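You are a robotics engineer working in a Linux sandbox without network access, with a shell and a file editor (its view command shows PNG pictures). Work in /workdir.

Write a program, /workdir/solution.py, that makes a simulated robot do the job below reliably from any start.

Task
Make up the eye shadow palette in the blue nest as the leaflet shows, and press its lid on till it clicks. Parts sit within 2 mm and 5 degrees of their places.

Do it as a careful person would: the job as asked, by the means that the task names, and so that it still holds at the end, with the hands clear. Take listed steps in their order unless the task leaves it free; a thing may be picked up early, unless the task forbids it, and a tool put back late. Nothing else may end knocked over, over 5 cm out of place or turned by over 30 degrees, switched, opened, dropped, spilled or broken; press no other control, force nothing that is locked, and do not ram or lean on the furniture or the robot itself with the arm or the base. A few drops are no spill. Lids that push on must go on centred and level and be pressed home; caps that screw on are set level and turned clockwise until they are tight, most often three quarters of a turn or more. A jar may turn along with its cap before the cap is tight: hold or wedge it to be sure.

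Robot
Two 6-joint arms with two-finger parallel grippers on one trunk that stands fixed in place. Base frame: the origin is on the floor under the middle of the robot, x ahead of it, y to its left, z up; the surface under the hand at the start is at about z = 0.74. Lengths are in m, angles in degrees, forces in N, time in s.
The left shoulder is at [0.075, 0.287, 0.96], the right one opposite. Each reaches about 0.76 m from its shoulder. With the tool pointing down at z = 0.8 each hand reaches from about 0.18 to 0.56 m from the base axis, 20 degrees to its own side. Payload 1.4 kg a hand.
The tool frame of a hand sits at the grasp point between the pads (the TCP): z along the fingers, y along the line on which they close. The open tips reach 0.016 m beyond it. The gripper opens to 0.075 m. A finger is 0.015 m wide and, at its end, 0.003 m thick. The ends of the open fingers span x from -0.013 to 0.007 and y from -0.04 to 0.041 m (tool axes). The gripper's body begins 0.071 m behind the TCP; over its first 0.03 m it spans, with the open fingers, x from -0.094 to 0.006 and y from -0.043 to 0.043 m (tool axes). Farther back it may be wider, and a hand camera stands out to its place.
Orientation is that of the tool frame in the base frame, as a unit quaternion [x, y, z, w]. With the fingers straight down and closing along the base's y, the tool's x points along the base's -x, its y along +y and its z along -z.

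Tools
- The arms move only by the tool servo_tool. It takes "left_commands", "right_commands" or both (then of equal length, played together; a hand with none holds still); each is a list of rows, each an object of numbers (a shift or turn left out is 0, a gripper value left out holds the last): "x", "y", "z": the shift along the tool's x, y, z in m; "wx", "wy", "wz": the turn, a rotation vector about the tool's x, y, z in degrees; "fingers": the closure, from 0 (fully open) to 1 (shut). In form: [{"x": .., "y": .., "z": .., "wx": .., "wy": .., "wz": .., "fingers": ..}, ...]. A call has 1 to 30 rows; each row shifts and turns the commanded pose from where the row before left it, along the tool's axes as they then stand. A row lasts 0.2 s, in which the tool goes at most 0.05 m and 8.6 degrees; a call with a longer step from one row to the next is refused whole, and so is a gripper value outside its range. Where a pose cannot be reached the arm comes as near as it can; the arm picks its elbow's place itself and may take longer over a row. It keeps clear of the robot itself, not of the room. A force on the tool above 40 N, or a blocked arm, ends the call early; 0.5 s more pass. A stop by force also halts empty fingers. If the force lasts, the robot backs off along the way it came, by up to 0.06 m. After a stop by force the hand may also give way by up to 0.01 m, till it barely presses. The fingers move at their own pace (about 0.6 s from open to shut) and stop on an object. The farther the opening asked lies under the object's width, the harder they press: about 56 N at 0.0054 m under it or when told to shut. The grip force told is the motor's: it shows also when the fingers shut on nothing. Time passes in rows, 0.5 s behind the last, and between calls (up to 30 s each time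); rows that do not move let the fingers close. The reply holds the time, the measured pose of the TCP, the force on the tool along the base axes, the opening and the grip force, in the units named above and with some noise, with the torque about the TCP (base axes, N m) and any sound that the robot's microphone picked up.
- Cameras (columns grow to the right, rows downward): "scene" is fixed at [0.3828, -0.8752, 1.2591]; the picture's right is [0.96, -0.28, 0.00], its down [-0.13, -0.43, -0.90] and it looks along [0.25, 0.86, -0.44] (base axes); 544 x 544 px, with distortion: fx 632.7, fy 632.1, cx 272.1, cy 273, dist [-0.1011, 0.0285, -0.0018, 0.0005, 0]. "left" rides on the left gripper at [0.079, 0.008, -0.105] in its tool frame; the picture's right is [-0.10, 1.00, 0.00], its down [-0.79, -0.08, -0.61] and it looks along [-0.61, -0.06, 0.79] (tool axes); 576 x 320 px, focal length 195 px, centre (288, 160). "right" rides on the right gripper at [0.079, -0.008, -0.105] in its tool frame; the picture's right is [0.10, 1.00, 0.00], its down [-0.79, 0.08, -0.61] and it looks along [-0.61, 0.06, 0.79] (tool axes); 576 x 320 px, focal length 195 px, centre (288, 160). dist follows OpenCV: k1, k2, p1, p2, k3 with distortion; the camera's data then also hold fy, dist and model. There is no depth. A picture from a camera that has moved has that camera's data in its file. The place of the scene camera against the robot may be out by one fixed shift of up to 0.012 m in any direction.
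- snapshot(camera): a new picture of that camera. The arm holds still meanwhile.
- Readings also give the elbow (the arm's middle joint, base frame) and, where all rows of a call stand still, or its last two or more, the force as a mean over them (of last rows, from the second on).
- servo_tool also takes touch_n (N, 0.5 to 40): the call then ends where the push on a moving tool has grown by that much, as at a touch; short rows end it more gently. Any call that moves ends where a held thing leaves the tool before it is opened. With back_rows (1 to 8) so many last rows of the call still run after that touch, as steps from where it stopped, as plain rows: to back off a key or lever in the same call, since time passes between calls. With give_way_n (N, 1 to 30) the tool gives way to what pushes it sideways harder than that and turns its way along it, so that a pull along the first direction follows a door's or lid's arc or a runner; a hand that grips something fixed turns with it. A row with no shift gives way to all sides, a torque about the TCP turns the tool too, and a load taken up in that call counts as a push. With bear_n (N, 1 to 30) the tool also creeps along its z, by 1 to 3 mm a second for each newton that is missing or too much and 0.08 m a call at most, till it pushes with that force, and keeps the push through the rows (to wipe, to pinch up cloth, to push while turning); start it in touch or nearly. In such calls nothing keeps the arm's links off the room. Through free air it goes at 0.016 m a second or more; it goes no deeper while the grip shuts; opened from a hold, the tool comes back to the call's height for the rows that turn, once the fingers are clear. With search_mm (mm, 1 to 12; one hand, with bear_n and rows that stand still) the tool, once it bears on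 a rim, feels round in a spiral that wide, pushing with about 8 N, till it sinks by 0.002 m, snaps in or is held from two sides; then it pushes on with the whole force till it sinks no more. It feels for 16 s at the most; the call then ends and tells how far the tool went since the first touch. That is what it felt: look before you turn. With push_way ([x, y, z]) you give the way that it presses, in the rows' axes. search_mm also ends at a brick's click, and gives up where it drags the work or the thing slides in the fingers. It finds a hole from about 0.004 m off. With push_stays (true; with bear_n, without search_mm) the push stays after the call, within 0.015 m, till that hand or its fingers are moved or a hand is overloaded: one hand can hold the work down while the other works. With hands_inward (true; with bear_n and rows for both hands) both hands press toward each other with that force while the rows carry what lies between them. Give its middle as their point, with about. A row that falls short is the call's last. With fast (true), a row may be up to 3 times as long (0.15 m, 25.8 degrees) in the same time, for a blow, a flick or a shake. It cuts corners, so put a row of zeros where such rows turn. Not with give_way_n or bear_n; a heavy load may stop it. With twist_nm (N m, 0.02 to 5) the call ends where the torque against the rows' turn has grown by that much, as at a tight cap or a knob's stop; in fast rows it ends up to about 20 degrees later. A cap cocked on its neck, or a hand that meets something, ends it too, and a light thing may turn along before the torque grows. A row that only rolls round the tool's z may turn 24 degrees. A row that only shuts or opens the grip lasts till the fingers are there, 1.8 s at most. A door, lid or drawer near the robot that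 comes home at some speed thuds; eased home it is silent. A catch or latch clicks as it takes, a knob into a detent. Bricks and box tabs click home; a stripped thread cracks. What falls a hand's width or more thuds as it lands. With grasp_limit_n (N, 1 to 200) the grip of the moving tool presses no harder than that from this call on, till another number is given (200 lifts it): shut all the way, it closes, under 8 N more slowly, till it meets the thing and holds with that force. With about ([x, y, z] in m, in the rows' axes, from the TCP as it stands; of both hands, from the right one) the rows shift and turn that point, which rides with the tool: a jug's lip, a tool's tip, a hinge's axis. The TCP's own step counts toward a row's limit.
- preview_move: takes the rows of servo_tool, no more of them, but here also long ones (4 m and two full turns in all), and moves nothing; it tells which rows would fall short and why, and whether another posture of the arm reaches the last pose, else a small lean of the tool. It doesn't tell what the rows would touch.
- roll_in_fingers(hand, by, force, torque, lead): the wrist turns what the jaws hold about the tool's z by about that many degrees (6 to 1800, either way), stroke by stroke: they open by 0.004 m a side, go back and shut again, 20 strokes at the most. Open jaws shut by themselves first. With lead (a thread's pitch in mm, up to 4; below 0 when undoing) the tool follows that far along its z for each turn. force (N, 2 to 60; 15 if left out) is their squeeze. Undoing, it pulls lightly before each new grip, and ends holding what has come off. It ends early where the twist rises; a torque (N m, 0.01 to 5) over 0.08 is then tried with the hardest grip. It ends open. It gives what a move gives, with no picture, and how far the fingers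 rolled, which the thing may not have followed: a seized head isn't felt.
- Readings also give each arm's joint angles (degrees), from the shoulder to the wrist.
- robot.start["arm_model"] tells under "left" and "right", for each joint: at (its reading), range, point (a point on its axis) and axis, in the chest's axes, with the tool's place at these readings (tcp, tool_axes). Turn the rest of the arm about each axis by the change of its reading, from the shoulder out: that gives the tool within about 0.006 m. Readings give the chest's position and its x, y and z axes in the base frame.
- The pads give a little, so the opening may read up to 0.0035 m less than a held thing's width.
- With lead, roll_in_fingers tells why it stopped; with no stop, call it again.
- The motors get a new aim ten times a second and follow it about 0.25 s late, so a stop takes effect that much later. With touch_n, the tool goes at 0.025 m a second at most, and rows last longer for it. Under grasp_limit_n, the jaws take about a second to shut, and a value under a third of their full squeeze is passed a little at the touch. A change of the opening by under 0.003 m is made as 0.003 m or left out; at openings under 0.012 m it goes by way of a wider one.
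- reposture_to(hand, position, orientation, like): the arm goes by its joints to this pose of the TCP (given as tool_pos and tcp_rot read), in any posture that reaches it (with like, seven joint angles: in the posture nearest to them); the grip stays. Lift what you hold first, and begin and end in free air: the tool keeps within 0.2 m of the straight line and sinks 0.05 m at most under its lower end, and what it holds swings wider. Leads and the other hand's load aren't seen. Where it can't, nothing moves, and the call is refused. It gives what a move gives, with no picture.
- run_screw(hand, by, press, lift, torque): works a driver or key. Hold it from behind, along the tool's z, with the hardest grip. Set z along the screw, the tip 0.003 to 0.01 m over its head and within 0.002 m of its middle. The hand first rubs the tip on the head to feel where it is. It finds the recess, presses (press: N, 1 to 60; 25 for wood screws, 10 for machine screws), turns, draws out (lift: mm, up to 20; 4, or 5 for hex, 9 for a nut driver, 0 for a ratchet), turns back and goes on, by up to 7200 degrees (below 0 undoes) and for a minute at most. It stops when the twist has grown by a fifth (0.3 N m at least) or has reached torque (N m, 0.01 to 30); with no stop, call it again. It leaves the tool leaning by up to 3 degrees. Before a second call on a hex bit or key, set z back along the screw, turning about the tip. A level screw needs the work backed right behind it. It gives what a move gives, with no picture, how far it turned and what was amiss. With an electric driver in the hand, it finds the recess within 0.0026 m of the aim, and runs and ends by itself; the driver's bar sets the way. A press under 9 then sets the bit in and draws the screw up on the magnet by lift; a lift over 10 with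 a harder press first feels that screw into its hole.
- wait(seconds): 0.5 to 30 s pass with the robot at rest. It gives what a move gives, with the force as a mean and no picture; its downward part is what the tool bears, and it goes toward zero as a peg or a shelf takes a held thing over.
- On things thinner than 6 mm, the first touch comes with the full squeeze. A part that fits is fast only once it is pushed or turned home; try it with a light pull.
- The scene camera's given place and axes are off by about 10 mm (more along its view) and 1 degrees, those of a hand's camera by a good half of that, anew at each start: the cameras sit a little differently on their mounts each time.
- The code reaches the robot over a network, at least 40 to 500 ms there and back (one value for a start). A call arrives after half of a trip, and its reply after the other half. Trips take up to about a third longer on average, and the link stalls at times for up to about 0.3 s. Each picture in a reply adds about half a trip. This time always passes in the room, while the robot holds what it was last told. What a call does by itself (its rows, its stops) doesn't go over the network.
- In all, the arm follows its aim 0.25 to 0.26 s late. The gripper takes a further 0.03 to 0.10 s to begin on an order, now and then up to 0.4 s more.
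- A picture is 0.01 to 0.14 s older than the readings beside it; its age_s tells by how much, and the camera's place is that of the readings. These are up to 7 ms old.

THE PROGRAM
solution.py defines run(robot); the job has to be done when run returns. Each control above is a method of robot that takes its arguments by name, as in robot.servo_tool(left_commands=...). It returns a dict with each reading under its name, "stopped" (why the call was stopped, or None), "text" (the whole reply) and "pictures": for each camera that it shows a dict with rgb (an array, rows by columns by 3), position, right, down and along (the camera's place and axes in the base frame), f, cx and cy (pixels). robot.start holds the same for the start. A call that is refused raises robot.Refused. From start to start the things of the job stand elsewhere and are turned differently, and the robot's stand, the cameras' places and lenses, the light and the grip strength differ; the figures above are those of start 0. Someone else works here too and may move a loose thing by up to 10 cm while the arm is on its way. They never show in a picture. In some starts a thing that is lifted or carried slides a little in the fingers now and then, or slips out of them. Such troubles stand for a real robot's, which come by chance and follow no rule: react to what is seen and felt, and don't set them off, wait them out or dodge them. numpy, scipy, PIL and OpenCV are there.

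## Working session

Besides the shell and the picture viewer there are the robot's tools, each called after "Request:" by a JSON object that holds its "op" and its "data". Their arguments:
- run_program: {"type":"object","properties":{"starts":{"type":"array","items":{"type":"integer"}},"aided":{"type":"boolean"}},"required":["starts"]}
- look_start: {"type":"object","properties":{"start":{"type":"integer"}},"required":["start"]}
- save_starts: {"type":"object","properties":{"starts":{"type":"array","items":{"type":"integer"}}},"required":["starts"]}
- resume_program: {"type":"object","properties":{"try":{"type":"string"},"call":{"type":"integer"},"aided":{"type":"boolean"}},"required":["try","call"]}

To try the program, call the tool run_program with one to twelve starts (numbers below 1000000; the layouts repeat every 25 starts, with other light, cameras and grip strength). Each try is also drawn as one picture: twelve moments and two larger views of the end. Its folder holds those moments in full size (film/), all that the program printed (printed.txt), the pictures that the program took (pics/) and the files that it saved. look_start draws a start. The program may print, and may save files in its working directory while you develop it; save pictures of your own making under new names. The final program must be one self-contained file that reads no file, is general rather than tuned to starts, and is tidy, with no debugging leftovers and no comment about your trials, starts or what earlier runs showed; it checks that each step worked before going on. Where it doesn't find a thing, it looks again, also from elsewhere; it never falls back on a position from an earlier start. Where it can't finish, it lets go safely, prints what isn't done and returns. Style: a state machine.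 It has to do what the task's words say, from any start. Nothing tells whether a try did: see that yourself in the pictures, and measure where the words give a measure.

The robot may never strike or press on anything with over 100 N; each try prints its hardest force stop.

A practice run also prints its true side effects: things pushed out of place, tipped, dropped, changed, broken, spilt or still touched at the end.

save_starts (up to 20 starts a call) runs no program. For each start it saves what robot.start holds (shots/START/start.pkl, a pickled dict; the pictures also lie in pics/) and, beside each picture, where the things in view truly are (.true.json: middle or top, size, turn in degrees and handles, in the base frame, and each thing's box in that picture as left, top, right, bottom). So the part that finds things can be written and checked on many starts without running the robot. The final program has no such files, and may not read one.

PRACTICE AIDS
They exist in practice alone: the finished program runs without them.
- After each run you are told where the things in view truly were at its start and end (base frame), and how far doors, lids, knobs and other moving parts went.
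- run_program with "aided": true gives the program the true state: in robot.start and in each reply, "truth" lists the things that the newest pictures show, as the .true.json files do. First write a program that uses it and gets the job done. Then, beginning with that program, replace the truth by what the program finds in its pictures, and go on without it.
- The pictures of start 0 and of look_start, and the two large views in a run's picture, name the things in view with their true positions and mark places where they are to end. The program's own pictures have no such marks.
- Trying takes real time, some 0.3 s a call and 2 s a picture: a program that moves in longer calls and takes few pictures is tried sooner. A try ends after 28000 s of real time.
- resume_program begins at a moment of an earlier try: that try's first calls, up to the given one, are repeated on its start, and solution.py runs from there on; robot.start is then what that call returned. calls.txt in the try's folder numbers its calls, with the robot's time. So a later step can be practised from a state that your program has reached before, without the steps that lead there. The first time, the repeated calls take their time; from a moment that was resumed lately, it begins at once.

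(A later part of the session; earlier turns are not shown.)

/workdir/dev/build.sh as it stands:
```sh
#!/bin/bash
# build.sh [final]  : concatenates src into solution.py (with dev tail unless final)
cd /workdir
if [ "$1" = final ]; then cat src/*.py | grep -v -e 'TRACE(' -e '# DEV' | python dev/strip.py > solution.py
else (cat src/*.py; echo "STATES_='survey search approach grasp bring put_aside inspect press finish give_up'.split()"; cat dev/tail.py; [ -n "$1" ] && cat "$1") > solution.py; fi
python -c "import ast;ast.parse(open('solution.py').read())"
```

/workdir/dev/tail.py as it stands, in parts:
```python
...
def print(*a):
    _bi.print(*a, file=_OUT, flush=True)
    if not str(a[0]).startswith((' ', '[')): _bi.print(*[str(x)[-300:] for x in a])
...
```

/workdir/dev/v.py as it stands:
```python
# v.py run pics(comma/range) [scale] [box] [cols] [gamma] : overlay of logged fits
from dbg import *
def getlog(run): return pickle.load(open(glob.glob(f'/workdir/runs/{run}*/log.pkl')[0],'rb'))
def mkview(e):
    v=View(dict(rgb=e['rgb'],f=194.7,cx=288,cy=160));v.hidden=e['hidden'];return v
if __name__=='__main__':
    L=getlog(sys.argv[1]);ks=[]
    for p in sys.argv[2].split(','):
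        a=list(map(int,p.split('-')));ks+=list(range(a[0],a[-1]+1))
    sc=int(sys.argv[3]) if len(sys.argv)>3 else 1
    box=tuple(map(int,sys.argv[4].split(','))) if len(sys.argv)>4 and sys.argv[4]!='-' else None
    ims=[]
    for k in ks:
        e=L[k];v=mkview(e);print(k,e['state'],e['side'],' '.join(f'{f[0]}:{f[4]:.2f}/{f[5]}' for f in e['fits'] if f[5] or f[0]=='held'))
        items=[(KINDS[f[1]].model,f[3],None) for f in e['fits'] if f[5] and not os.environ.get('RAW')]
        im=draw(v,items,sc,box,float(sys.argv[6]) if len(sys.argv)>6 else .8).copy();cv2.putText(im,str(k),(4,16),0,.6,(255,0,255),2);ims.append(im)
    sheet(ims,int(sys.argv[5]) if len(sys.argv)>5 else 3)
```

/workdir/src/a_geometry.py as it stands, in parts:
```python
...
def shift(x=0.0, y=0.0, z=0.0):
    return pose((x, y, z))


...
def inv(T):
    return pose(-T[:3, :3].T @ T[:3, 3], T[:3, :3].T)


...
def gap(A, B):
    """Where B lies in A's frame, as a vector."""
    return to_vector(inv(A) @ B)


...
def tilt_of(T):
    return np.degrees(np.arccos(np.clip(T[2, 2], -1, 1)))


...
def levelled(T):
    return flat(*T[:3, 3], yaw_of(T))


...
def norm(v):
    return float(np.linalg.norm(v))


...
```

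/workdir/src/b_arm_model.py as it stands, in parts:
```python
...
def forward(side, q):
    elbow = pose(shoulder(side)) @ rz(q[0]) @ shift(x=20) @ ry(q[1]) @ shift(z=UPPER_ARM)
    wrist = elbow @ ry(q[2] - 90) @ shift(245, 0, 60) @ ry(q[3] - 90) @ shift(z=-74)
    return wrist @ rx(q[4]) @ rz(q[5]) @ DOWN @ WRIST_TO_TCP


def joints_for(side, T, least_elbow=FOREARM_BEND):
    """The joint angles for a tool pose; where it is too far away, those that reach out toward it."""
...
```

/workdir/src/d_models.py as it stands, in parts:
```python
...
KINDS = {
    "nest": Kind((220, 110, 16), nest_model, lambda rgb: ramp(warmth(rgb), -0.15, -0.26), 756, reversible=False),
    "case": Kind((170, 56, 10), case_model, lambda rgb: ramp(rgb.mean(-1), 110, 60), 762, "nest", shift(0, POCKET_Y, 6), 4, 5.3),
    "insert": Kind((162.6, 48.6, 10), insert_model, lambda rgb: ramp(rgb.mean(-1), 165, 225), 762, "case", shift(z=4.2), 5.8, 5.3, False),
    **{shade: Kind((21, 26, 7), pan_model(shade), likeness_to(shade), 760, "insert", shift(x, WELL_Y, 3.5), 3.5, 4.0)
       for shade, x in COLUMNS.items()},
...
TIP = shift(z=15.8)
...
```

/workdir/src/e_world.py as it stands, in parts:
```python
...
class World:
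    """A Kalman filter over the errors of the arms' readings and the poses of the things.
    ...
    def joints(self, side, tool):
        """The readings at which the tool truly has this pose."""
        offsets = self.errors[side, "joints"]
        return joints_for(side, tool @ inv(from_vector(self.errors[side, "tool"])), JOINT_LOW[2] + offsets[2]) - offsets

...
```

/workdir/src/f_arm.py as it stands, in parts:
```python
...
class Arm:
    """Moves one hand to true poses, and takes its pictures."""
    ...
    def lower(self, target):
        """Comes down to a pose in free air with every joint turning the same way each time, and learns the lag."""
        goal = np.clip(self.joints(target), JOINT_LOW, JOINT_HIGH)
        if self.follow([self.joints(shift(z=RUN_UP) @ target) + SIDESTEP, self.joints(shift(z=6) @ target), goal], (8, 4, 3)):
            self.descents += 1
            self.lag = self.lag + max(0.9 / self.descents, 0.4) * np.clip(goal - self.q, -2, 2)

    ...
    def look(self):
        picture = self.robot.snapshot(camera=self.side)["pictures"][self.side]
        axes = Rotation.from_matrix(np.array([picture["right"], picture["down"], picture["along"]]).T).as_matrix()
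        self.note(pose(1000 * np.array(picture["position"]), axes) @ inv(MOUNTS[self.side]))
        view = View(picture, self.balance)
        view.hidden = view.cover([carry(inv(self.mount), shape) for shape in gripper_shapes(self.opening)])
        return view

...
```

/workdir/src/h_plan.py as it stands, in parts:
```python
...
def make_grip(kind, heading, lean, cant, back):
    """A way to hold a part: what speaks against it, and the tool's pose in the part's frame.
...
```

View /tmp/b.png

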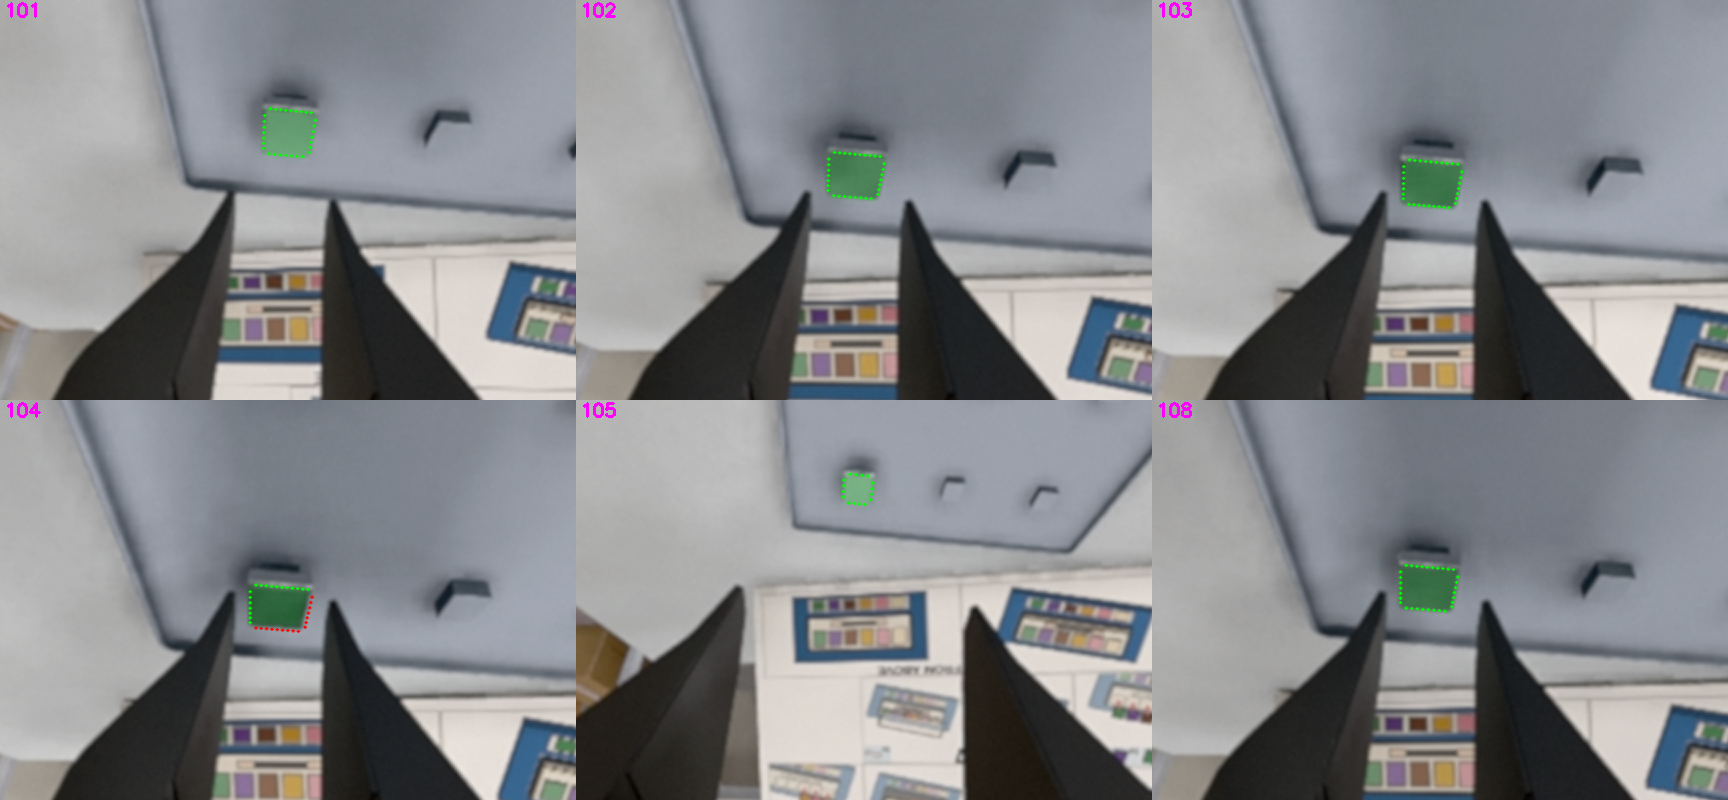

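```bash
cd /workdir/dev && cat dbg.py && cat > t20.py <<'E'
from v import *
L=getlog(sys.argv[1])
for k in range(int(sys.argv[2]),int(sys.argv[3])):
    e=L[k]
    for f in e['fits']:
        if f[5] and f[1]==sys.argv[4]:
            tool=e['cam']@inv(e['mount'])
            print(k,e['state'],f[0],'%.2f'%f[4],f[5],'guess cam',f[2][:3,3],'d',gap(f[2],f[3]),'base',(e['cam']@f[2])[:3,3],round(tilt_of(e['cam']@f[2]),1),'tip',(tool@TIP)[:3,3],'sd',np.sqrt(np.diag(f[6])))
    print('   truth',[ (t['name'],np.round(np.array(t.get('middle',t.get('top')))*1000,1)) for t in e['truth'] or [] if sys.argv[4] in t['name']])
E
python t20.py 032_start14 99 111 green
```

```text
import sys,os,pickle,json,glob,time
import numpy as np, cv2
from PIL import Image
np.set_printoptions(precision=2,suppress=True,linewidth=170)
for _f in sorted(glob.glob('/workdir/src/*.py')): exec(compile(open(_f).read(),_f,'exec'),globals())
def load(path):
    d=json.load(open(path[:-4]+'.json'));d['rgb']=np.array(Image.open(path).convert('RGB'));return d
def campose(d):
    R=np.array([d['right'],d['down'],d['along']]).T;u,_,v=np.linalg.svd(R);return pose(np.array(d['position'])*1e3,u@v)
def draw(view,items,sc=3,box=None,gamma=.7):
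    "items: (model,T,mask)"
    im=cv2.resize((255*np.clip(view.rgb/255,0,1)**gamma).astype('u1'),None,fx=sc,fy=sc,interpolation=cv2.INTER_CUBIC)
    for model,T,mask in items:
        tr=Trace(view,model,T,view.hidden if mask is None else mask)
        if not len(tr.uv): continue
        o,h=tr.nearest(1.5)
        for p,a,b in zip(tr.uv,o,h):
            cv2.circle(im,tuple(int(round(v*16)) for v in (p+.5)*sc-.5),16,(0,255,0) if abs(a)<.8 and b>.5 else (255,0,0),-1,cv2.LINE_AA,4)
    if box is not None: x,y,w,h=box;im=im[y*sc:(y+h)*sc,x*sc:(x+w)*sc]
    return im
def sheet(ims,cols,out='/tmp/a.png'):
    w=max(i.shape[1] for i in ims);h=max(i.shape[0] for i in ims);W=np.zeros((h*((len(ims)+cols-1)//cols),w*cols,3),'u1')
    for k,i in enumerate(ims): W[(k//cols)*h:(k//cols)*h+i.shape[0],(k%cols)*w:(k%cols)*w+i.shape[1]]=i
    Image.fromarray(W).save(out)
def TRACE(*a): pass
99 approach green green 0.51 17 guess cam [ -0.9   -8.17 131.31] d [-1.05  0.07 -0.32  0.11  0.07 -0.1 ] base [ 615.39 -432.55  760.05] 0.0 tip [ 614.4  -433.68  758.  ] sd [0.2  1.03 0.76 0.65 0.62 0.66]
   truth []
100 search green green 1.00 16 guess cam [  -4.47 -100.07  265.67] d [ 0.94  1.37  2.5   1.68  0.23 -0.54] base [ 614. -434.  760.] 0.0 tip [ 541.19 -418.07  903.03] sd [0.25 3.01 3.37 1.54 2.53 1.82]
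   truth []
101 approach green green 1.00 30 guess cam [ -0.76 -43.02 154.22] d [ 1.05 -2.86 -1.05  0.37  0.02  0.25] base [ 614.16 -433.08  761.  ] 0.8 tip [ 611.15 -432.32  800.56] sd [0.11 1.18 1.16 0.91 1.86 0.9 ]
   truth []
102 approach green green 1.00 32 guess cam [ -1.74 -21.84 141.01] d [-1.54 -2.89 -3.03 -0.27  0.51 -0.33] base [ 616.06 -432.7   760.52] 0.8 tip [ 613.81 -432.17  775.12] sd [0.1  1.03 0.84 0.71 1.46 0.78]
   truth []
103 approach green green 1.00 33 guess cam [ -2.87 -18.42 135.12] d [-0.16 -2.29 -2.14  0.25  0.04  0.07] base [ 616.63 -433.47  760.  ] 0.0 tip [ 617.78 -432.37  768.62] sd [0.11 0.88 0.7  0.48 0.6  0.76]
   truth []
104 approach green green 0.51 18 guess cam [ -2.81  -9.45 130.9 ] d [-0.1   0.37 -0.28  0.05 -0.04  0.23] base [ 614.66 -433.28  760.05] 0.0 tip [ 614.85 -432.55  758.81] sd [0.14 1.07 0.81 0.66 0.62 0.76]
   truth []
105 search green green 1.00 16 guess cam [  -4.14 -103.49  268.4 ] d [-0.14 -0.31 -0.07  1.51 -0.15 -0.58] base [ 614. -434.  760.] 0.0 tip [ 540.06 -417.65  907.11] sd [0.21 2.96 3.47 1.55 2.53 1.93]
   truth []
106 approach green green 1.00 33 guess cam [  0.31 -45.61 151.15] d [ 1.94 -2.46 -0.57  0.77  0.5  -0.18] base [ 614.13 -434.16  760.16] 0.6 tip [ 614.98 -434.83  800.45] sd [0.11 1.07 1.08 0.87 1.8  0.86]
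   truth []
107 approach green green 1.00 32 guess cam [ -1.73 -25.43 141.79] d [-1.43 -1.74 -1.93 -0.06  1.53 -0.56] base [ 615.64 -433.08  760.27] 0.8 tip [ 614.62 -432.5   778.36] sd [0.1  1.   0.85 0.71 1.37 0.76]
   truth []
108 approach green green 1.00 32 guess cam [ -3.53 -17.07 137.37] d [-0.79 -2.77 -2.54  0.32  0.16  0.19] base [ 615.89 -433.72  760.  ] 0.0 tip [ 614.46 -431.71  768.58] sd [0.11 0.9  0.69 0.48 0.61 0.71]
   truth []
109 approach green green 0.51 18 guess cam [ -2.79 -13.03 130.5 ] d [-1.41 -0.26 -0.48  0.28  0.07  0.  ] base [ 614.38 -433.8   760.04] 0.0 tip [ 616.72 -433.19  761.7 ] sd [0.18 1.08 0.83 0.63 0.62 0.77]
   truth []
110 search green green 1.00 16 guess cam [  2.12 -99.94 266.52] d [-0.26  0.94  1.6   1.18 -0.07 -0.32] base [ 614. -434.  760.] 0.0 tip [ 539.67 -422.54  903.43] sd [0.24 2.96 3.35 1.59 2.56 1.85]
   truth []
```

```bash
cd /workdir/dev && RAW=1 python v.py 032_start14 103,104,108,109 8 240,100,90,90 4 && cp /tmp/a.png /tmp/b.png
```

```text
103 approach green right green:1.00/33
104 approach green right green:0.51/18
108 approach green right green:1.00/32
109 approach green right green:0.51/18
```

View /tmp/b.png

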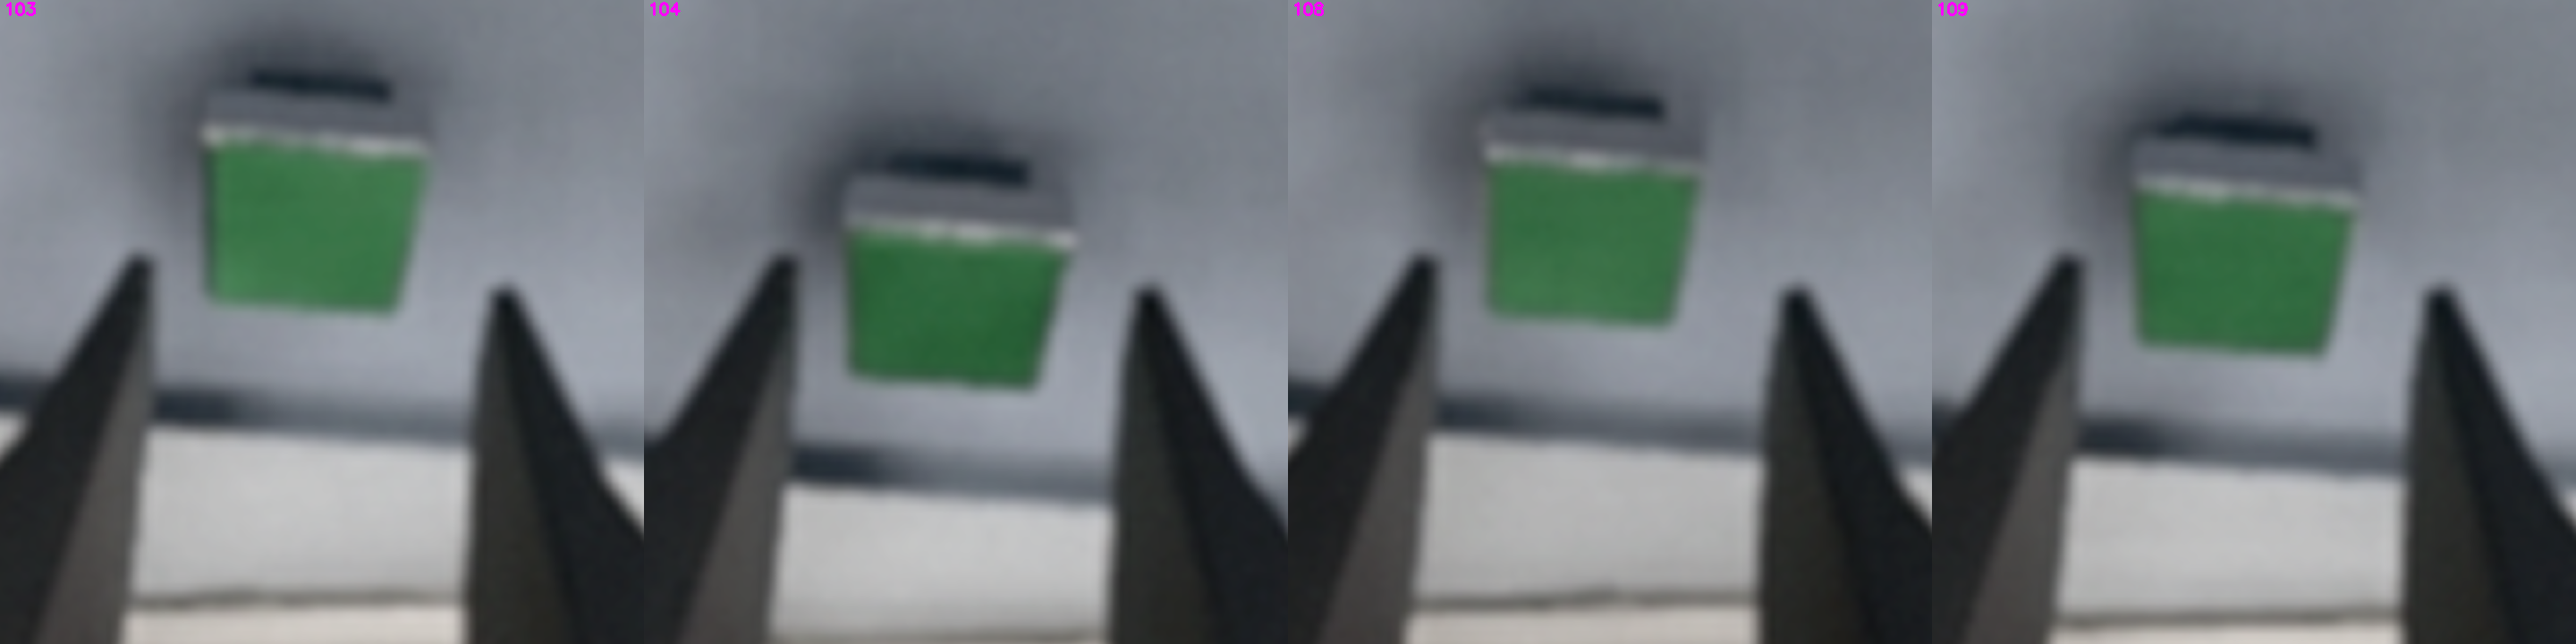

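```bash
cd /workdir/dev && head -48 ../runs/032_start7/dev.txt | tail -24; python t20.py 032_start7 111 129 brown | grep -v truth; RAW=1 python v.py 032_start7 113-121,126,127,128 4 220,80,130,110 4 && cp /tmp/a.png /tmp/b.png
```

```text
  off [-0.9  1.1 -0.4 -0.   0.1  0.1] 0.3
[grasp insert c59 p24]
  width 47.9 44.4
  rise -1.3
[bring insert c64 p25]
  in hand [ 1.8  0.1 -0.2  0.1  0.   0.1]
  down  [ 0.9  0.2  2.7 -0.3 -0.1  0. ] 2.9 [0. 0. 0.]
[inspect insert c72 p28]
  lies  insert [ 0.7  0.2  0.4  0.2  0.1 -0.1]
  lies  insert [ 0.7  0.2  0.4  0.2  0.1 -0.1]
[search cream c73 p29]
  plan right 28 False (270, 28, 0, 0) [440.  60.]
[approach cream c79 p31]
  felt 12.9 3.1
  off [-5.1 -0.3  2.5 -0.1  0.   0.1] 0.2
  off [-1.6 -0.7  4.3  0.   0.   0.2] -3.0
  off [-4.2 -0.9  1.8 -0.  -0.2  0.2] 0.4
  off [-3.3 -0.8  3.1  0.  -0.   0.2] -1.2
[grasp cream c94 p38]
  width 19.8 38.0
  rise -1.1
[put_aside cream c99 p39]
  spot [440.  60.] 120
  plan right 13 True (0, 22, 0, 0) [537.7 -21.7]
111 approach brown brown 1.00 27 guess cam [  3.67 -43.94 167.34] d [-1.9  -1.85  0.57  0.34  0.04 -0.16] base [ 628.92 -261.46  759.89] 0.0 tip [ 631.78 -261.46  788.53] sd [0.14 1.04 0.86 0.5  0.58 0.68]
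112 approach brown brown 1.00 25 guess cam [  2.07 -31.23 159.65] d [ 0.66 -1.15 -1.44  0.47  0.09 -0.01] base [ 628.79 -261.7   759.93] 0.0 tip [ 632.9  -260.85  773.76] sd [0.14 0.97 0.7  0.47 0.53 0.69]
113 approach brown brown 1.00 25 guess cam [  3.04 -28.69 156.05] d [ 0.41 -1.41 -0.88  0.53  0.1  -0.04] base [ 628.81 -261.66  759.92] 0.0 tip [ 635.04 -261.88  770.09] sd [0.15 0.96 0.66 0.47 0.51 0.66]
114 approach brown brown 0.96 25 guess cam [  2.65 -17.69 151.54] d [-0.51 -0.42 -1.2   0.47  0.09  0.09] base [ 628.73 -261.69  759.95] 0.0 tip [ 634.64 -262.14  758.25] sd [0.16 1.09 0.65 0.47 0.54 0.7 ]
115 approach brown brown 0.87 23 guess cam [  2.42 -16.84 153.28] d [-0.3  -0.69 -0.58  0.49  0.07 -0.17] base [ 628.62 -261.74  759.97] 0.0 tip [ 632.57 -262.09  758.15] sd [0.21 1.1  0.66 0.47 0.5  0.7 ]
116 grasp brown brown 0.79 20 guess cam [  2.14 -16.97 151.81] d [-1.39 -2.52  1.92  0.6   0.08 -0.03] base [ 628.6  -261.75  759.98] 0.0 tip [ 633.94 -261.76  757.68] sd [0.24 1.32 0.75 0.47 0.54 0.72]
117 grasp brown brown 0.71 18 guess cam [  1.54 -14.04 151.77] d [ 0.2  -0.74  0.68  0.26 -0.02  0.1 ] base [ 628.61 -261.88  760.01] 0.0 tip [ 632.76 -261.51  754.98] sd [0.17 1.22 0.71 0.51 0.51 0.71]
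118 grasp brown brown 0.65 16 guess cam [  1.85 -15.03 152.47] d [-1.5  -0.99  0.29  0.23  0.06 -0.02] base [ 628.64 -261.86  760.02] 0.0 tip [ 632.58 -261.74  756.2 ] sd [0.22 1.25 0.69 0.51 0.52 0.7 ]
119 grasp brown brown 0.61 15 guess cam [  1.89 -15.64 152.34] d [ 0.55 -0.39  0.34  0.15  0.04 -0.03] base [ 628.63 -261.92  760.03] 0.0 tip [ 632.94 -261.78  756.72] sd [0.18 1.19 0.69 0.48 0.52 0.71]
120 grasp brown brown 0.52 14 guess cam [  2.62 -16.87 152.06] d [-0.89 -0.76  0.5   0.1   0.04 -0.14] base [ 628.66 -261.9   760.03] 0.0 tip [ 633.76 -262.4   757.78] sd [0.24 1.2  0.76 0.57 0.51 0.69]
121 search brown brown 1.00 16 guess cam [   3.68 -103.52  264.74] d [-0.8  -0.16  1.35  0.68 -0.82  8.15] base [ 634.81 -261.67  757.37] 0.9 tip [ 581.   -260.22  884.18] sd [0.24 2.94 3.26 1.55 2.56 1.96]
122 approach brown brown 1.00 27 guess cam [  3.9  -50.47 167.89] d [-1.67 -1.53  0.57  1.24  0.67 -0.52] base [ 634.9  -260.94  760.36] 0.8 tip [ 639.5  -260.79  795.2 ] sd [0.14 1.51 1.25 0.86 1.77 1.03]
123 approach brown brown 1.00 25 guess cam [  3.14 -31.81 158.88] d [-0.5  -1.61 -1.56  0.55  0.81 -0.47] base [ 634.27 -261.26  761.07] 0.7 tip [ 639.26 -261.36  775.22] sd [0.16 1.47 1.02 0.78 1.58 0.96]
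124 approach brown brown 1.00 25 guess cam [  2.1  -29.99 157.08] d [ 0.02 -1.08 -0.76  0.57  0.09  0.27] base [ 635.2  -261.34  760.  ] 0.0 tip [ 640.94 -260.47  771.72] sd [0.13 0.94 0.65 0.47 0.52 0.86]
125 approach brown brown 0.96 25 guess cam [  2.28 -17.15 152.7 ] d [-0.55 -0.31 -1.68  0.43  0.09  0.22] base [ 634.71 -261.36  760.08] 0.0 tip [ 639.31 -261.5   758.31] sd [0.16 1.03 0.62 0.47 0.54 1.02]
126 approach brown brown 0.95 24 guess cam [  1.56 -16.52 153.12] d [-0.41 -1.24 -0.96  0.51  0.11  0.19] base [ 634.34 -261.37  760.11] 0.0 tip [ 638.27 -260.85  757.89] sd [0.19 1.08 0.64 0.46 0.51 0.94]
127 grasp brown brown 0.43 11 guess cam [  1.94 -16.4  151.5 ] d [ 1.34 -1.35  2.58  0.08 -0.05 -0.03] base [ 634.32 -261.41  760.1 ] 0.0 tip [ 639.71 -261.24  757.14] sd [0.25 1.25 0.78 0.62 0.56 1.14]
113 approach brown right brown:1.00/25 purple:1.00/45 green:1.00/39
114 approach brown right brown:0.96/25 purple:1.00/60 green:1.00/40
115 approach brown right brown:0.87/23 purple:1.00/63 green:1.00/39
116 grasp brown right brown:0.79/20 purple:1.00/63 green:1.00/39
117 grasp brown right brown:0.71/18 purple:1.00/67 green:1.00/39
118 grasp brown right brown:0.65/16 purple:1.00/66 green:1.00/39
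119 grasp brown right brown:0.61/15 purple:1.00/65 green:1.00/39
120 grasp brown right brown:0.52/14 purple:1.00/63 green:1.00/39
121 search brown right nest:1.00/80 case:1.00/15 insert:1.00/38 cream:0.66/26 pink:1.00/12 purple:1.00/19 green:1.00/20 brown:1.00/16
126 approach brown right brown:0.95/24 purple:1.00/57 green:1.00/43
127 grasp brown right brown:0.43/11 purple:1.00/56 green:1.00/44
128 search brown right nest:1.00/75 case:1.00/14 insert:1.00/33 cream:0.65/21 pink:1.00/10 purple:1.00/15 green:1.00/21
```

View /tmp/b.png

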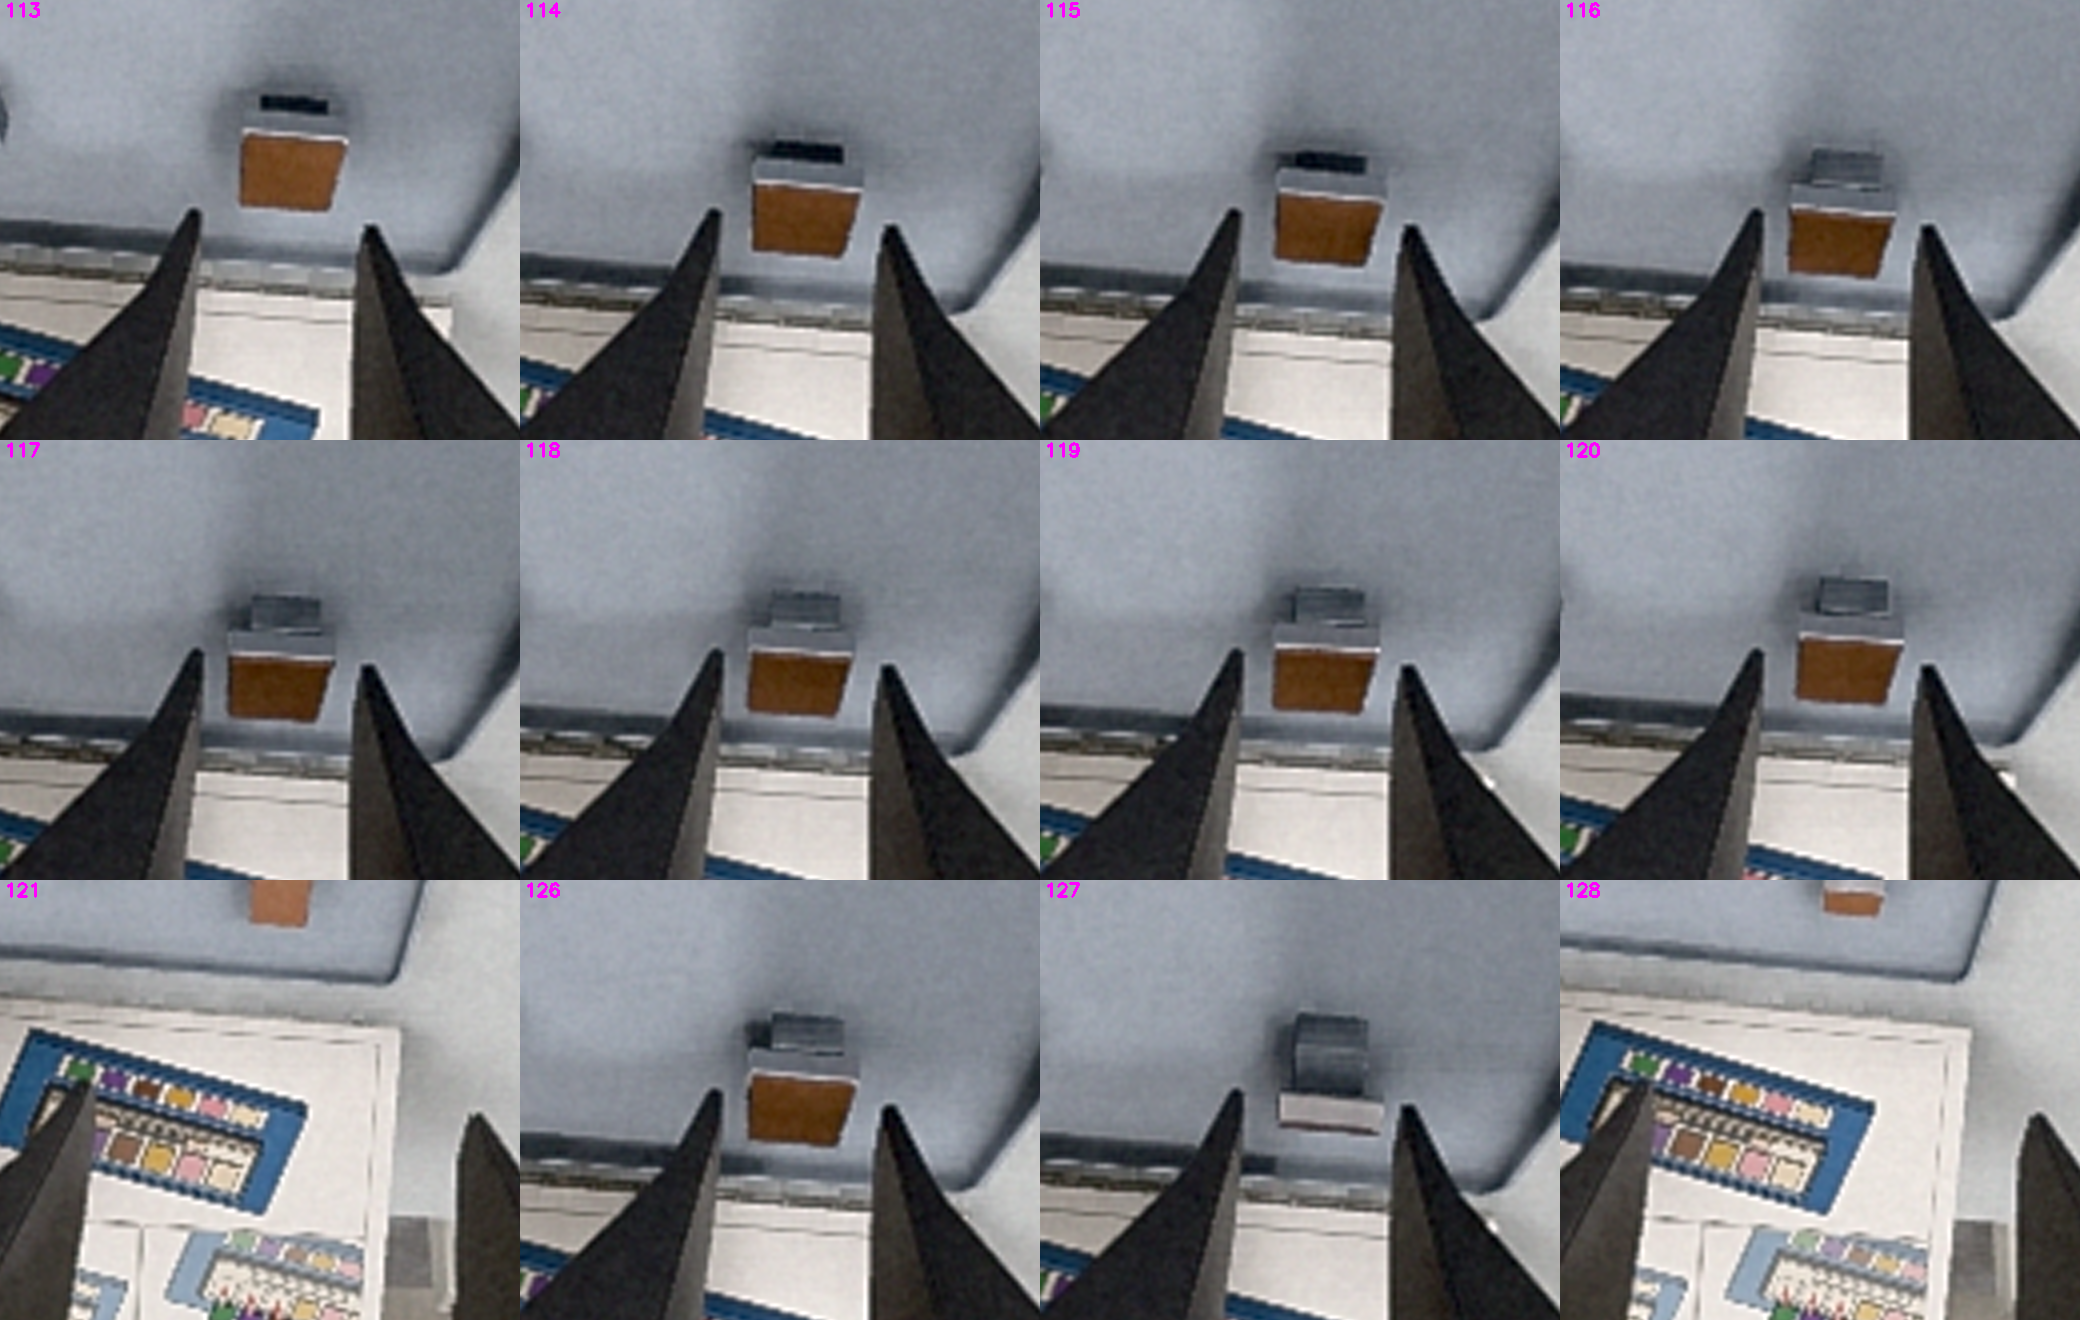

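```bash
cd /workdir/dev && cat > t21.py <<'E'
from v import *
L=getlog('032_start7')
print(open('../runs/032_start7/calls.txt').read().split('\n')[285][:600])
for name,lean,head,ks in (('brown',28,270,range(111,127)),('pink',16,270,range(78,92))):
  for k in ks:
    e=L[k]
    for f in e['fits']:
        if f[5] and f[0]==name:
            tool=e['cam']@inv(e['mount']);P=levelled(e['cam']@f[2])
            g=min((make_grip(KINDS[name],h,l,0,0) for h in (0,90,180,270) for l in (0,8,16,22,28,34)),key=lambda g:norm(gap(P@g.tool,tool)[3:]))
            tgt=shift(z=.5)@P@g.tool
            read=forward('right',e['q'])
            print(k,g.key,'q',e['q'],'need',joints_for('right',read@inv(tool)@tgt)-e['q'],(tool@TIP-tgt@TIP)[:3,3])
E
python t21.py; sed -n 48,75p ../runs/032_start7/dev.txt
```

```text
286 511.5 s servo_tool
111 (270, 28, 0, 0) q [ 5.14 61.46 52.98 36.28 -1.6  -6.66] need [ 0.23  0.32  6.81 -8.44 -0.58 -0.71] [ 2.85  0.01 29.55]
112 (270, 28, 0, 0) q [ 5.04 61.97 55.47 32.45 -1.73 -7.18] need [ 0.14 -0.41  4.55 -4.71 -0.52 -0.27] [ 4.11  0.85 14.76]
113 (270, 28, 0, 0) q [ 5.1  61.94 56.8  30.35 -2.21 -7.67] need [ 0.16 -0.45  3.51 -2.87 -0.11  0.14] [ 6.23 -0.22 11.09]
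114 (270, 28, 0, 0) q [ 5.23 62.6  58.25 28.09 -2.49 -7.45] need [ 0.04 -1.42  2.56 -0.84  0.19 -0.09] [ 5.91 -0.46 -0.78]
115 (270, 28, 0, 0) q [ 5.25 62.67 58.12 28.73 -2.61 -7.48] need [-0.02 -1.48  2.83 -1.61  0.3  -0.02] [ 3.95 -0.35 -0.91]
116 (270, 28, 0, 0) q [ 5.23 62.85 58.09 28.26 -2.46 -7.52] need [ 0.03 -1.56  2.78 -1.13  0.08 -0.01] [ 5.34 -0.   -1.38]
117 (270, 28, 0, 0) q [ 5.03 62.65 58.79 27.54 -2.05 -8.02] need [-0.06 -1.75  2.59 -0.97  0.19  0.12] [ 4.15  0.37 -4.12]
118 (270, 28, 0, 0) q [ 4.95 61.92 59.91 26.85 -1.8  -7.98] need [-0.02 -1.3   1.87 -0.47  0.12  0.07] [ 3.94  0.12 -2.9 ]
119 (270, 28, 0, 0) q [ 4.75 61.97 59.72 26.85 -1.44 -8.09] need [ 0.1  -1.37  2.16 -0.71 -0.19  0.23] [ 4.31  0.14 -2.39]
120 (270, 28, 0, 0) q [ 4.83 61.82 59.76 26.81 -1.67 -7.86] need [ 0.09 -1.29  2.2  -0.67  0.02 -0.01] [ 5.1  -0.5  -1.33]
121 (270, 22, 0, 0) q [ 5.47 44.88 60.79 47.16 -1.67 -8.8 ] need [ -0.03  32.08 -33.34   3.85  -2.63  -7.06] [-53.81   1.45 128.25]
122 (270, 28, 0, 0) q [ 5.3  62.13 50.77 36.52 -2.3  -7.35] need [ 0.15  1.3   6.   -7.74 -0.05  0.34] [ 4.6   0.15 35.76]
123 (270, 28, 0, 0) q [ 5.24 63.31 53.07 32.79 -2.64 -7.36] need [ 0.05 -0.23  4.11 -4.04  0.15  0.11] [ 4.99 -0.1  15.07]
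124 (270, 28, 0, 0) q [ 5.26 63.71 53.29 31.78 -2.54 -7.28] need [-0.01 -0.21  3.36 -2.88 -0.02 -0.2 ] [ 5.75  0.86 12.65]
125 (270, 28, 0, 0) q [ 5.17 64.32 54.81 29.86 -2.46 -7.38] need [ 0.03 -1.48  2.79 -1.31  0.09  0.01] [ 4.61 -0.15 -0.85]
126 (270, 28, 0, 0) q [ 5.12 64.21 55.37 29.49 -2.14 -7.31] need [ 0.06 -1.4   2.54 -1.2  -0.25  0.  ] [ 3.92  0.53 -1.3 ]
80 (0, 16, 0, 0) q [ 4.53 58.39 54.15 62.48 16.45 80.98] need [ 0.23  1.85  5.45 -6.93  0.29  0.54] [ 5.63 -1.71 38.57]
81 (0, 16, 0, 0) q [ 5.15 58.85 58.34 58.21 16.65 81.23] need [-0.13  0.98  2.66 -3.3  -0.02  0.56] [ 3.5   1.93 19.25]
82 (0, 16, 0, 0) q [ 6.   59.4  59.69 56.6  15.7  80.98] need [-0.59  0.38  1.34 -1.61  0.13  0.54] [0.95 4.95 8.74]
83 (0, 16, 0, 0) q [ 5.87 60.27 60.16 55.62 15.61 81.27] need [-0.57 -0.78  0.9  -0.38  0.21  0.38] [-0.21  4.37 -2.7 ]
84 (0, 16, 0, 0) q [ 5.66 59.78 61.34 54.2  15.73 81.17] need [-0.55 -0.29  0.08  0.61  0.22  0.58] [ 1.18  4.33 -2.05]
85 (0, 16, 0, 0) q [ 5.57 59.68 61.78 54.16 15.99 81.27] need [-0.51 -0.27 -0.21  0.55 -0.03  0.45] [-0.7   4.55 -3.06]
86 (0, 16, 0, 0) q [ 5.51 59.96 61.22 54.38 15.73 81.02] need [-0.44 -0.56  0.47  0.18  0.24  0.68] [ 0.58  3.22 -2.68]
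87 (0, 16, 0, 0) q [ 5.46 59.94 61.26 54.26 15.95 81.17] need [-0.4  -0.51  0.33  0.37  0.03  0.54] [ 0.88  3.61 -2.81]
88 (0, 16, 0, 0) q [ 5.44 60.03 61.09 54.18 15.92 81.23] need [-0.39 -0.63  0.58  0.38  0.07  0.48] [ 2.03  3.45 -2.73]
89 (0, 16, 0, 0) q [ 5.48 59.74 61.6  53.99 15.97 81.28] need [-0.43 -0.37  0.08  0.58  0.04  0.45] [ 0.9   3.77 -2.66]
90 (0, 16, 0, 0) q [ 5.41 59.68 61.67 54.04 15.74 81.01] need [-0.34 -0.28  0.    0.52  0.29  0.75] [ 0.48  2.13 -2.31]
  plan right 13 True (0, 22, 0, 0) [537.7 -21.7]
[approach cream c106 p41]
  felt 4.3 2.7
  off [-5.7 -2.2  0.7  0.3  0.1 -0.1] 1.5
  off [-4.8 -2.9  0.5  0.5 -0.1  0.1] 1.4
  off [-2.5 -0.4  3.9  0.   0.1  0.2] -2.7
  off [-2.3 -1.5  3.6  0.4  0.2 -0. ] -2.5
  off [-2.3 -0.3  3.5  0.2  0.1  0.1] -2.3
[search cream c125 p50]
  plan right 15 True (0, 22, 0, 0) [537.4 -21.5]
[approach cream c129 p51]
  felt 5.0 2.0
  off [-3.9 -0.1  1.2 -0.1  0.1 -0.3] 0.4
  off [-3.3 -2.   0.4  0.5  0.2  0.1] 0.9
  off [-2.6 -0.7  3.2  0.   0.1 -0.1] -1.9
  off [-2.6 -0.3  3.6 -0.2  0.1  0.1] -2.3
  off [-2.2  0.   4.5 -0.2  0.1  0. ] -3.3
  off [-2.1 -0.   4.5  0.  -0.  -0.1] -3.4
  off [-2.2 -1.1  3.4  0.3  0.1  0. ] -2.3
  off [-2.9 -0.2  1.9  0.   0.1  0.1] -0.6
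[grasp cream c153 p62]
  width 24.8 38.7
  rise 1.4
  off [-2.8  0.1  3.1 -0.1  0.   0.1] -1.8
  off [-1.8  0.2  3.8  0.   0.   0.3] -2.8
  off [-3.  -2.1 -0.3  0.3  0.1 -0.1] 1.4
[grasp cream c164 p65]
  width 24.8 38.5
```

```bash
cd /workdir && cat > dev/x_lag.py <<'E'
def run(robot):
    w=World();a=Arm(robot,w,'right')
    tgt=shift(z=3)@a.tool
    for k in range(10):
        a.lower(tgt)
        print(' ',k,'err',a.joints(tgt)-a.q,'mm',((a.tool-tgt)@TIP)[:3,3],'lag',a.lag,'cmd-q mm',((forward('right',a.command)-a.tool)@TIP)[:3,3])
        if k in(0,5):print(' ',a.reply['text'])
        a.look()
    print('  plain')
    for k in range(6):
        r=robot.servo_tool(right_commands=[{'x':.003},{},{}]);a.read(r)
        print(' ',k,'err',a.joints(tgt)-a.q,'mm',((a.tool-tgt)@TIP)[:3,3])
E
dev/build.sh dev/x_lag.py; sed -n 278,290p runs/032_start7/calls.txt
```

```text
278 498.0 s servo_tool
279 498.1 s snapshot
280 502.1 s servo_tool
281 502.2 s snapshot
282 504.6 s servo_tool
283 504.7 s snapshot
284 507.3 s servo_tool
285 507.4 s snapshot
286 511.5 s servo_tool
287 514.6 s servo_tool
288 514.7 s snapshot
289 517.3 s servo_tool
290 517.4 s snapshot
```

Request:
{"op": "resume_program", "data": {"try": "032_start7", "call": 284, "aided": true}}

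```text
start 7: the program ran to its end; ended at 543 s after 26 calls; force stops 0; side effects: none; picture: runs/033_start7/film.png
truly, at the start (base frame, m): palette nest middle [0.477, -0.033, 0.748], turned -149.0 degrees; palette case middle [0.438, 0.382, 0.757], turned -103.0 degrees; palette insert middle [0.524, 0.362, 0.757], turned -103.0 degrees; eye shadow pan middle [0.638, -0.249, 0.756], turned -90.0 degrees; eye shadow pan middle [0.638, -0.317, 0.756], turned -90.0 degrees; eye shadow pan middle [0.638, -0.385, 0.756], turned -90.0 degrees; eye shadow pan middle [0.558, -0.249, 0.756], turned -90.0 degrees; eye shadow pan middle [0.558, -0.317, 0.756], turned -90.0 degrees; eye shadow pan middle [0.558, -0.385, 0.756], turned -90.0 degrees; shadow applicator middle [0.473, -0.317, 0.756], turned -90.0 degrees; palette lid middle [0.61, 0.343, 0.757], turned -103.0 degrees; yellow t-shirt middle [0.31, -0.686, 0.775], its own corners (two of the hem, then the upper outer ends) [[0.305, -0.767, 0.742], [0.287, -0.691, 0.741], [0.408, -0.67, 0.741], [0.237, -0.747, 0.743]], the middle of its top edge [0.362, -0.594, 0.742], 17% lying open; gift box middle [0.19, 0.74, 0.885], turned 0.0 degrees; first palette tray middle [0.524, 0.362, 0.75], turned -103.0 degrees; gift box lid middle [0.19, 0.817, 0.977], turned to 110.0 degrees (shut 0.0, open 115.0); small parcel middle [0.4, 0.8, 0.9], turned 0.0 degrees
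truly, at the end (base frame, m): palette nest middle [0.477, -0.033, 0.748], turned -149.0 degrees; palette case middle [0.482, -0.04, 0.757], turned 31.0 degrees; palette insert middle [0.482, -0.04, 0.761], turned -149.0 degrees; eye shadow pan middle [0.638, -0.249, 0.756], turned -90.0 degrees; eye shadow pan middle [0.541, -0.012, 0.765], turned -148.0 degrees; eye shadow pan middle [0.638, -0.385, 0.756], turned -90.0 degrees; eye shadow pan middle [0.519, -0.025, 0.765], turned -149.0 degrees; eye shadow pan middle [0.558, -0.317, 0.756], turned -90.0 degrees; eye shadow pan middle [0.497, -0.039, 0.765], turned -149.0 degrees; shadow applicator middle [0.473, -0.317, 0.756], turned -90.0 degrees; palette lid middle [0.61, 0.343, 0.757], turned -103.0 degrees; second palette tray middle [0.553, -0.317, 0.746], turned -90.0 degrees; palette leaflet middle [0.817, -0.401, 0.873], turned -91.0 degrees; first palette tray middle [0.524, 0.362, 0.75], turned -103.0 degrees; gift box middle [0.19, 0.74, 0.885], turned 0.0 degrees; small parcel middle [0.4, 0.8, 0.9], turned 0.0 degrees
truly, parts that move: gift box lid turns from 0 (shut) to 115 (open) degrees: 110 at the start, 110 to 110 on the way, 110 at the end
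```

```bash
cd /workdir && cat runs/033_start7/dev.txt
```

```text
  0 err [-0.  -0.1  0.1 -0.1  0.4 -0.2] mm [-0.4 -1.2 -0.6] lag [-0.  -0.1  0.  -0.1  0.4 -0.2] cmd-q mm [0.4 1.2 0.6]
  time_s: 510.1
left_tool_pos: [0.2991, 0.3844, 0.9539]
left_tcp_rot: [0.001, 1.0, -0.005, 0.001]
left_force: [-0.2, -0.2, 0.2]
left_mean force: [0.22, 0.39, 0.08]
left_wrist_torque: [0.0, 0.02, 0.0]
left_gripper_width: 0.0238
left_grasp_force: 0.1
left_joint angles: [-16.9, 5.4, 0.0, 104.9, 69.8, 89.5, -17.0]
left_elbow: [0.1032, 0.313, 1.223]
right_tool_pos: [0.6355, -0.2502, 0.7945]
right_tcp_rot: [0.025, 0.964, 0.008, 0.265]
right_force: [0.6, -1.0, -0.6]
right_mean force: [1.0, -0.01, 0.21]
right_wrist_torque: [0.02, 0.02, 0.02]
right_gripper_width: 0.032
right_grasp_force: 0.1
right_joint angles: [5.1, 60.3, 0.0, 58.9, 30.1, 92.5, 7.4]
right_elbow: [0.3079, -0.2779, 1.0911]
right joints allow a turn about the tool's z of: [110.0, -130.0]
chest position: [0.0001, -0.0, 0.96]
chest axes: [[1.0, 0.0, 0.0], [0.0, 1.0, 0.0], [0.0, 0.0, 1.0]]
  1 err [-0.   0.2 -0.4  0.2  0.1  0.2] mm [-0.5  0.1 -0.2] lag [-0.   0.  -0.1 -0.   0.4 -0.1] cmd-q mm [0.9 1.  0.8]
  2 err [-0.1  0.2 -0.4  0.2 -0.2  0.1] mm [-0.8  1.3  0.2] lag [-0.1  0.1 -0.3  0.1  0.3 -0. ] cmd-q mm [ 1.4 -0.2  0.5]
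  3 err [-0.   0.1 -0.  -0.  -0.1 -0.1] mm [-0.1  0.4  0.4] lag [-0.1  0.1 -0.3  0.1  0.3 -0.1] cmd-q mm [1.  0.1 0.2]
  4 err [ 0.   0.1 -0.1  0.2 -0.1  0.1] mm [0.3 0.3 0.6] lag [-0.1  0.2 -0.4  0.1  0.2 -0. ] cmd-q mm [ 0.6  0.1 -0.2]
  5 err [-0.1  0.1 -0.2  0.1  0.4 -0. ] mm [-0.4 -0.7 -0.2] lag [-0.1  0.2 -0.4  0.2  0.4 -0. ] cmd-q mm [1.2 0.9 0.4]
  time_s: 524.5
left_tool_pos: [0.2991, 0.3844, 0.9539]
left_tcp_rot: [0.001, 1.0, -0.005, 0.001]
left_force: [0.7, -0.4, -0.3]
left_mean force: [0.1, 0.5, -0.23]
left_wrist_torque: [0.0, -0.03, 0.02]
left_gripper_width: 0.0238
left_grasp_force: 0.0
left_joint angles: [-16.9, 5.4, 0.0, 104.9, 69.8, 89.5, -17.0]
left_elbow: [0.1032, 0.313, 1.223]
right_tool_pos: [0.6355, -0.2497, 0.7949]
right_tcp_rot: [0.026, 0.964, 0.009, 0.266]
right_force: [-0.3, 0.4, 0.3]
right_mean force: [0.05, -0.14, 0.73]
right_wrist_torque: [0.0, 0.05, -0.01]
right_gripper_width: 0.032
right_grasp_force: 0.2
right_joint angles: [5.1, 60.2, 0.0, 59.1, 29.9, 92.3, 7.5]
right_elbow: [0.308, -0.278, 1.0911]
right joints allow a turn about the tool's z of: [110.0, -130.0]
chest position: [0.0001, -0.0, 0.96]
chest axes: [[1.0, 0.0, 0.0], [0.0, 1.0, 0.0], [0.0, 0.0, 1.0]]
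  6 err [ 0.1  0.  -0.4  0.1  0.1  0. ] mm [-1.4 -0.9 -1.9] lag [-0.1  0.2 -0.6  0.2  0.4 -0. ] cmd-q mm [2.3 1.5 2.2]
  7 err [ 0.  -0.2  0.6 -0.4 -0.  -0. ] mm [ 0.9 -0.1  0.8] lag [-0.1  0.1 -0.4  0.1  0.4 -0. ] cmd-q mm [0.6 1.  0.2]
  8 err [ 0.  -0.1  0.1  0.1  0.1 -0. ] mm [ 0.7 -0.5 -0.1] lag [-0.   0.1 -0.3  0.1  0.5 -0. ] cmd-q mm [0.4 1.5 0.8]
  9 err [ 0.   0.2 -0.4  0.2  0.1 -0. ] mm [-0.7 -0.5 -0.2] lag [-0.   0.2 -0.5  0.2  0.5 -0. ] cmd-q mm [1.6 1.7 0.9]
  plain
  0 err [-0.   0.2 -1.9  1.1  0.2 -0. ] mm [-4.6 -0.8 -6.8]
  1 err [-0.1  0.4 -3.3  2.   0.3 -0. ] mm [ -8.1  -1.  -11.5]
  2 err [ 0.   1.1 -4.9  3.1  0.2 -0.1] mm [-10.6  -2.  -12.5]
  3 err [-0.1  1.8 -6.4  3.9  0.2 -0.1] mm [-13.4  -0.7 -13.6]
  4 err [-0.1  2.3 -7.7  4.6  0.2 -0. ] mm [-15.9  -0.7 -14.3]
  5 err [-0.1  2.6 -8.7  5.3  0.2 -0. ] mm [-18.2  -0.8 -16.7]
```

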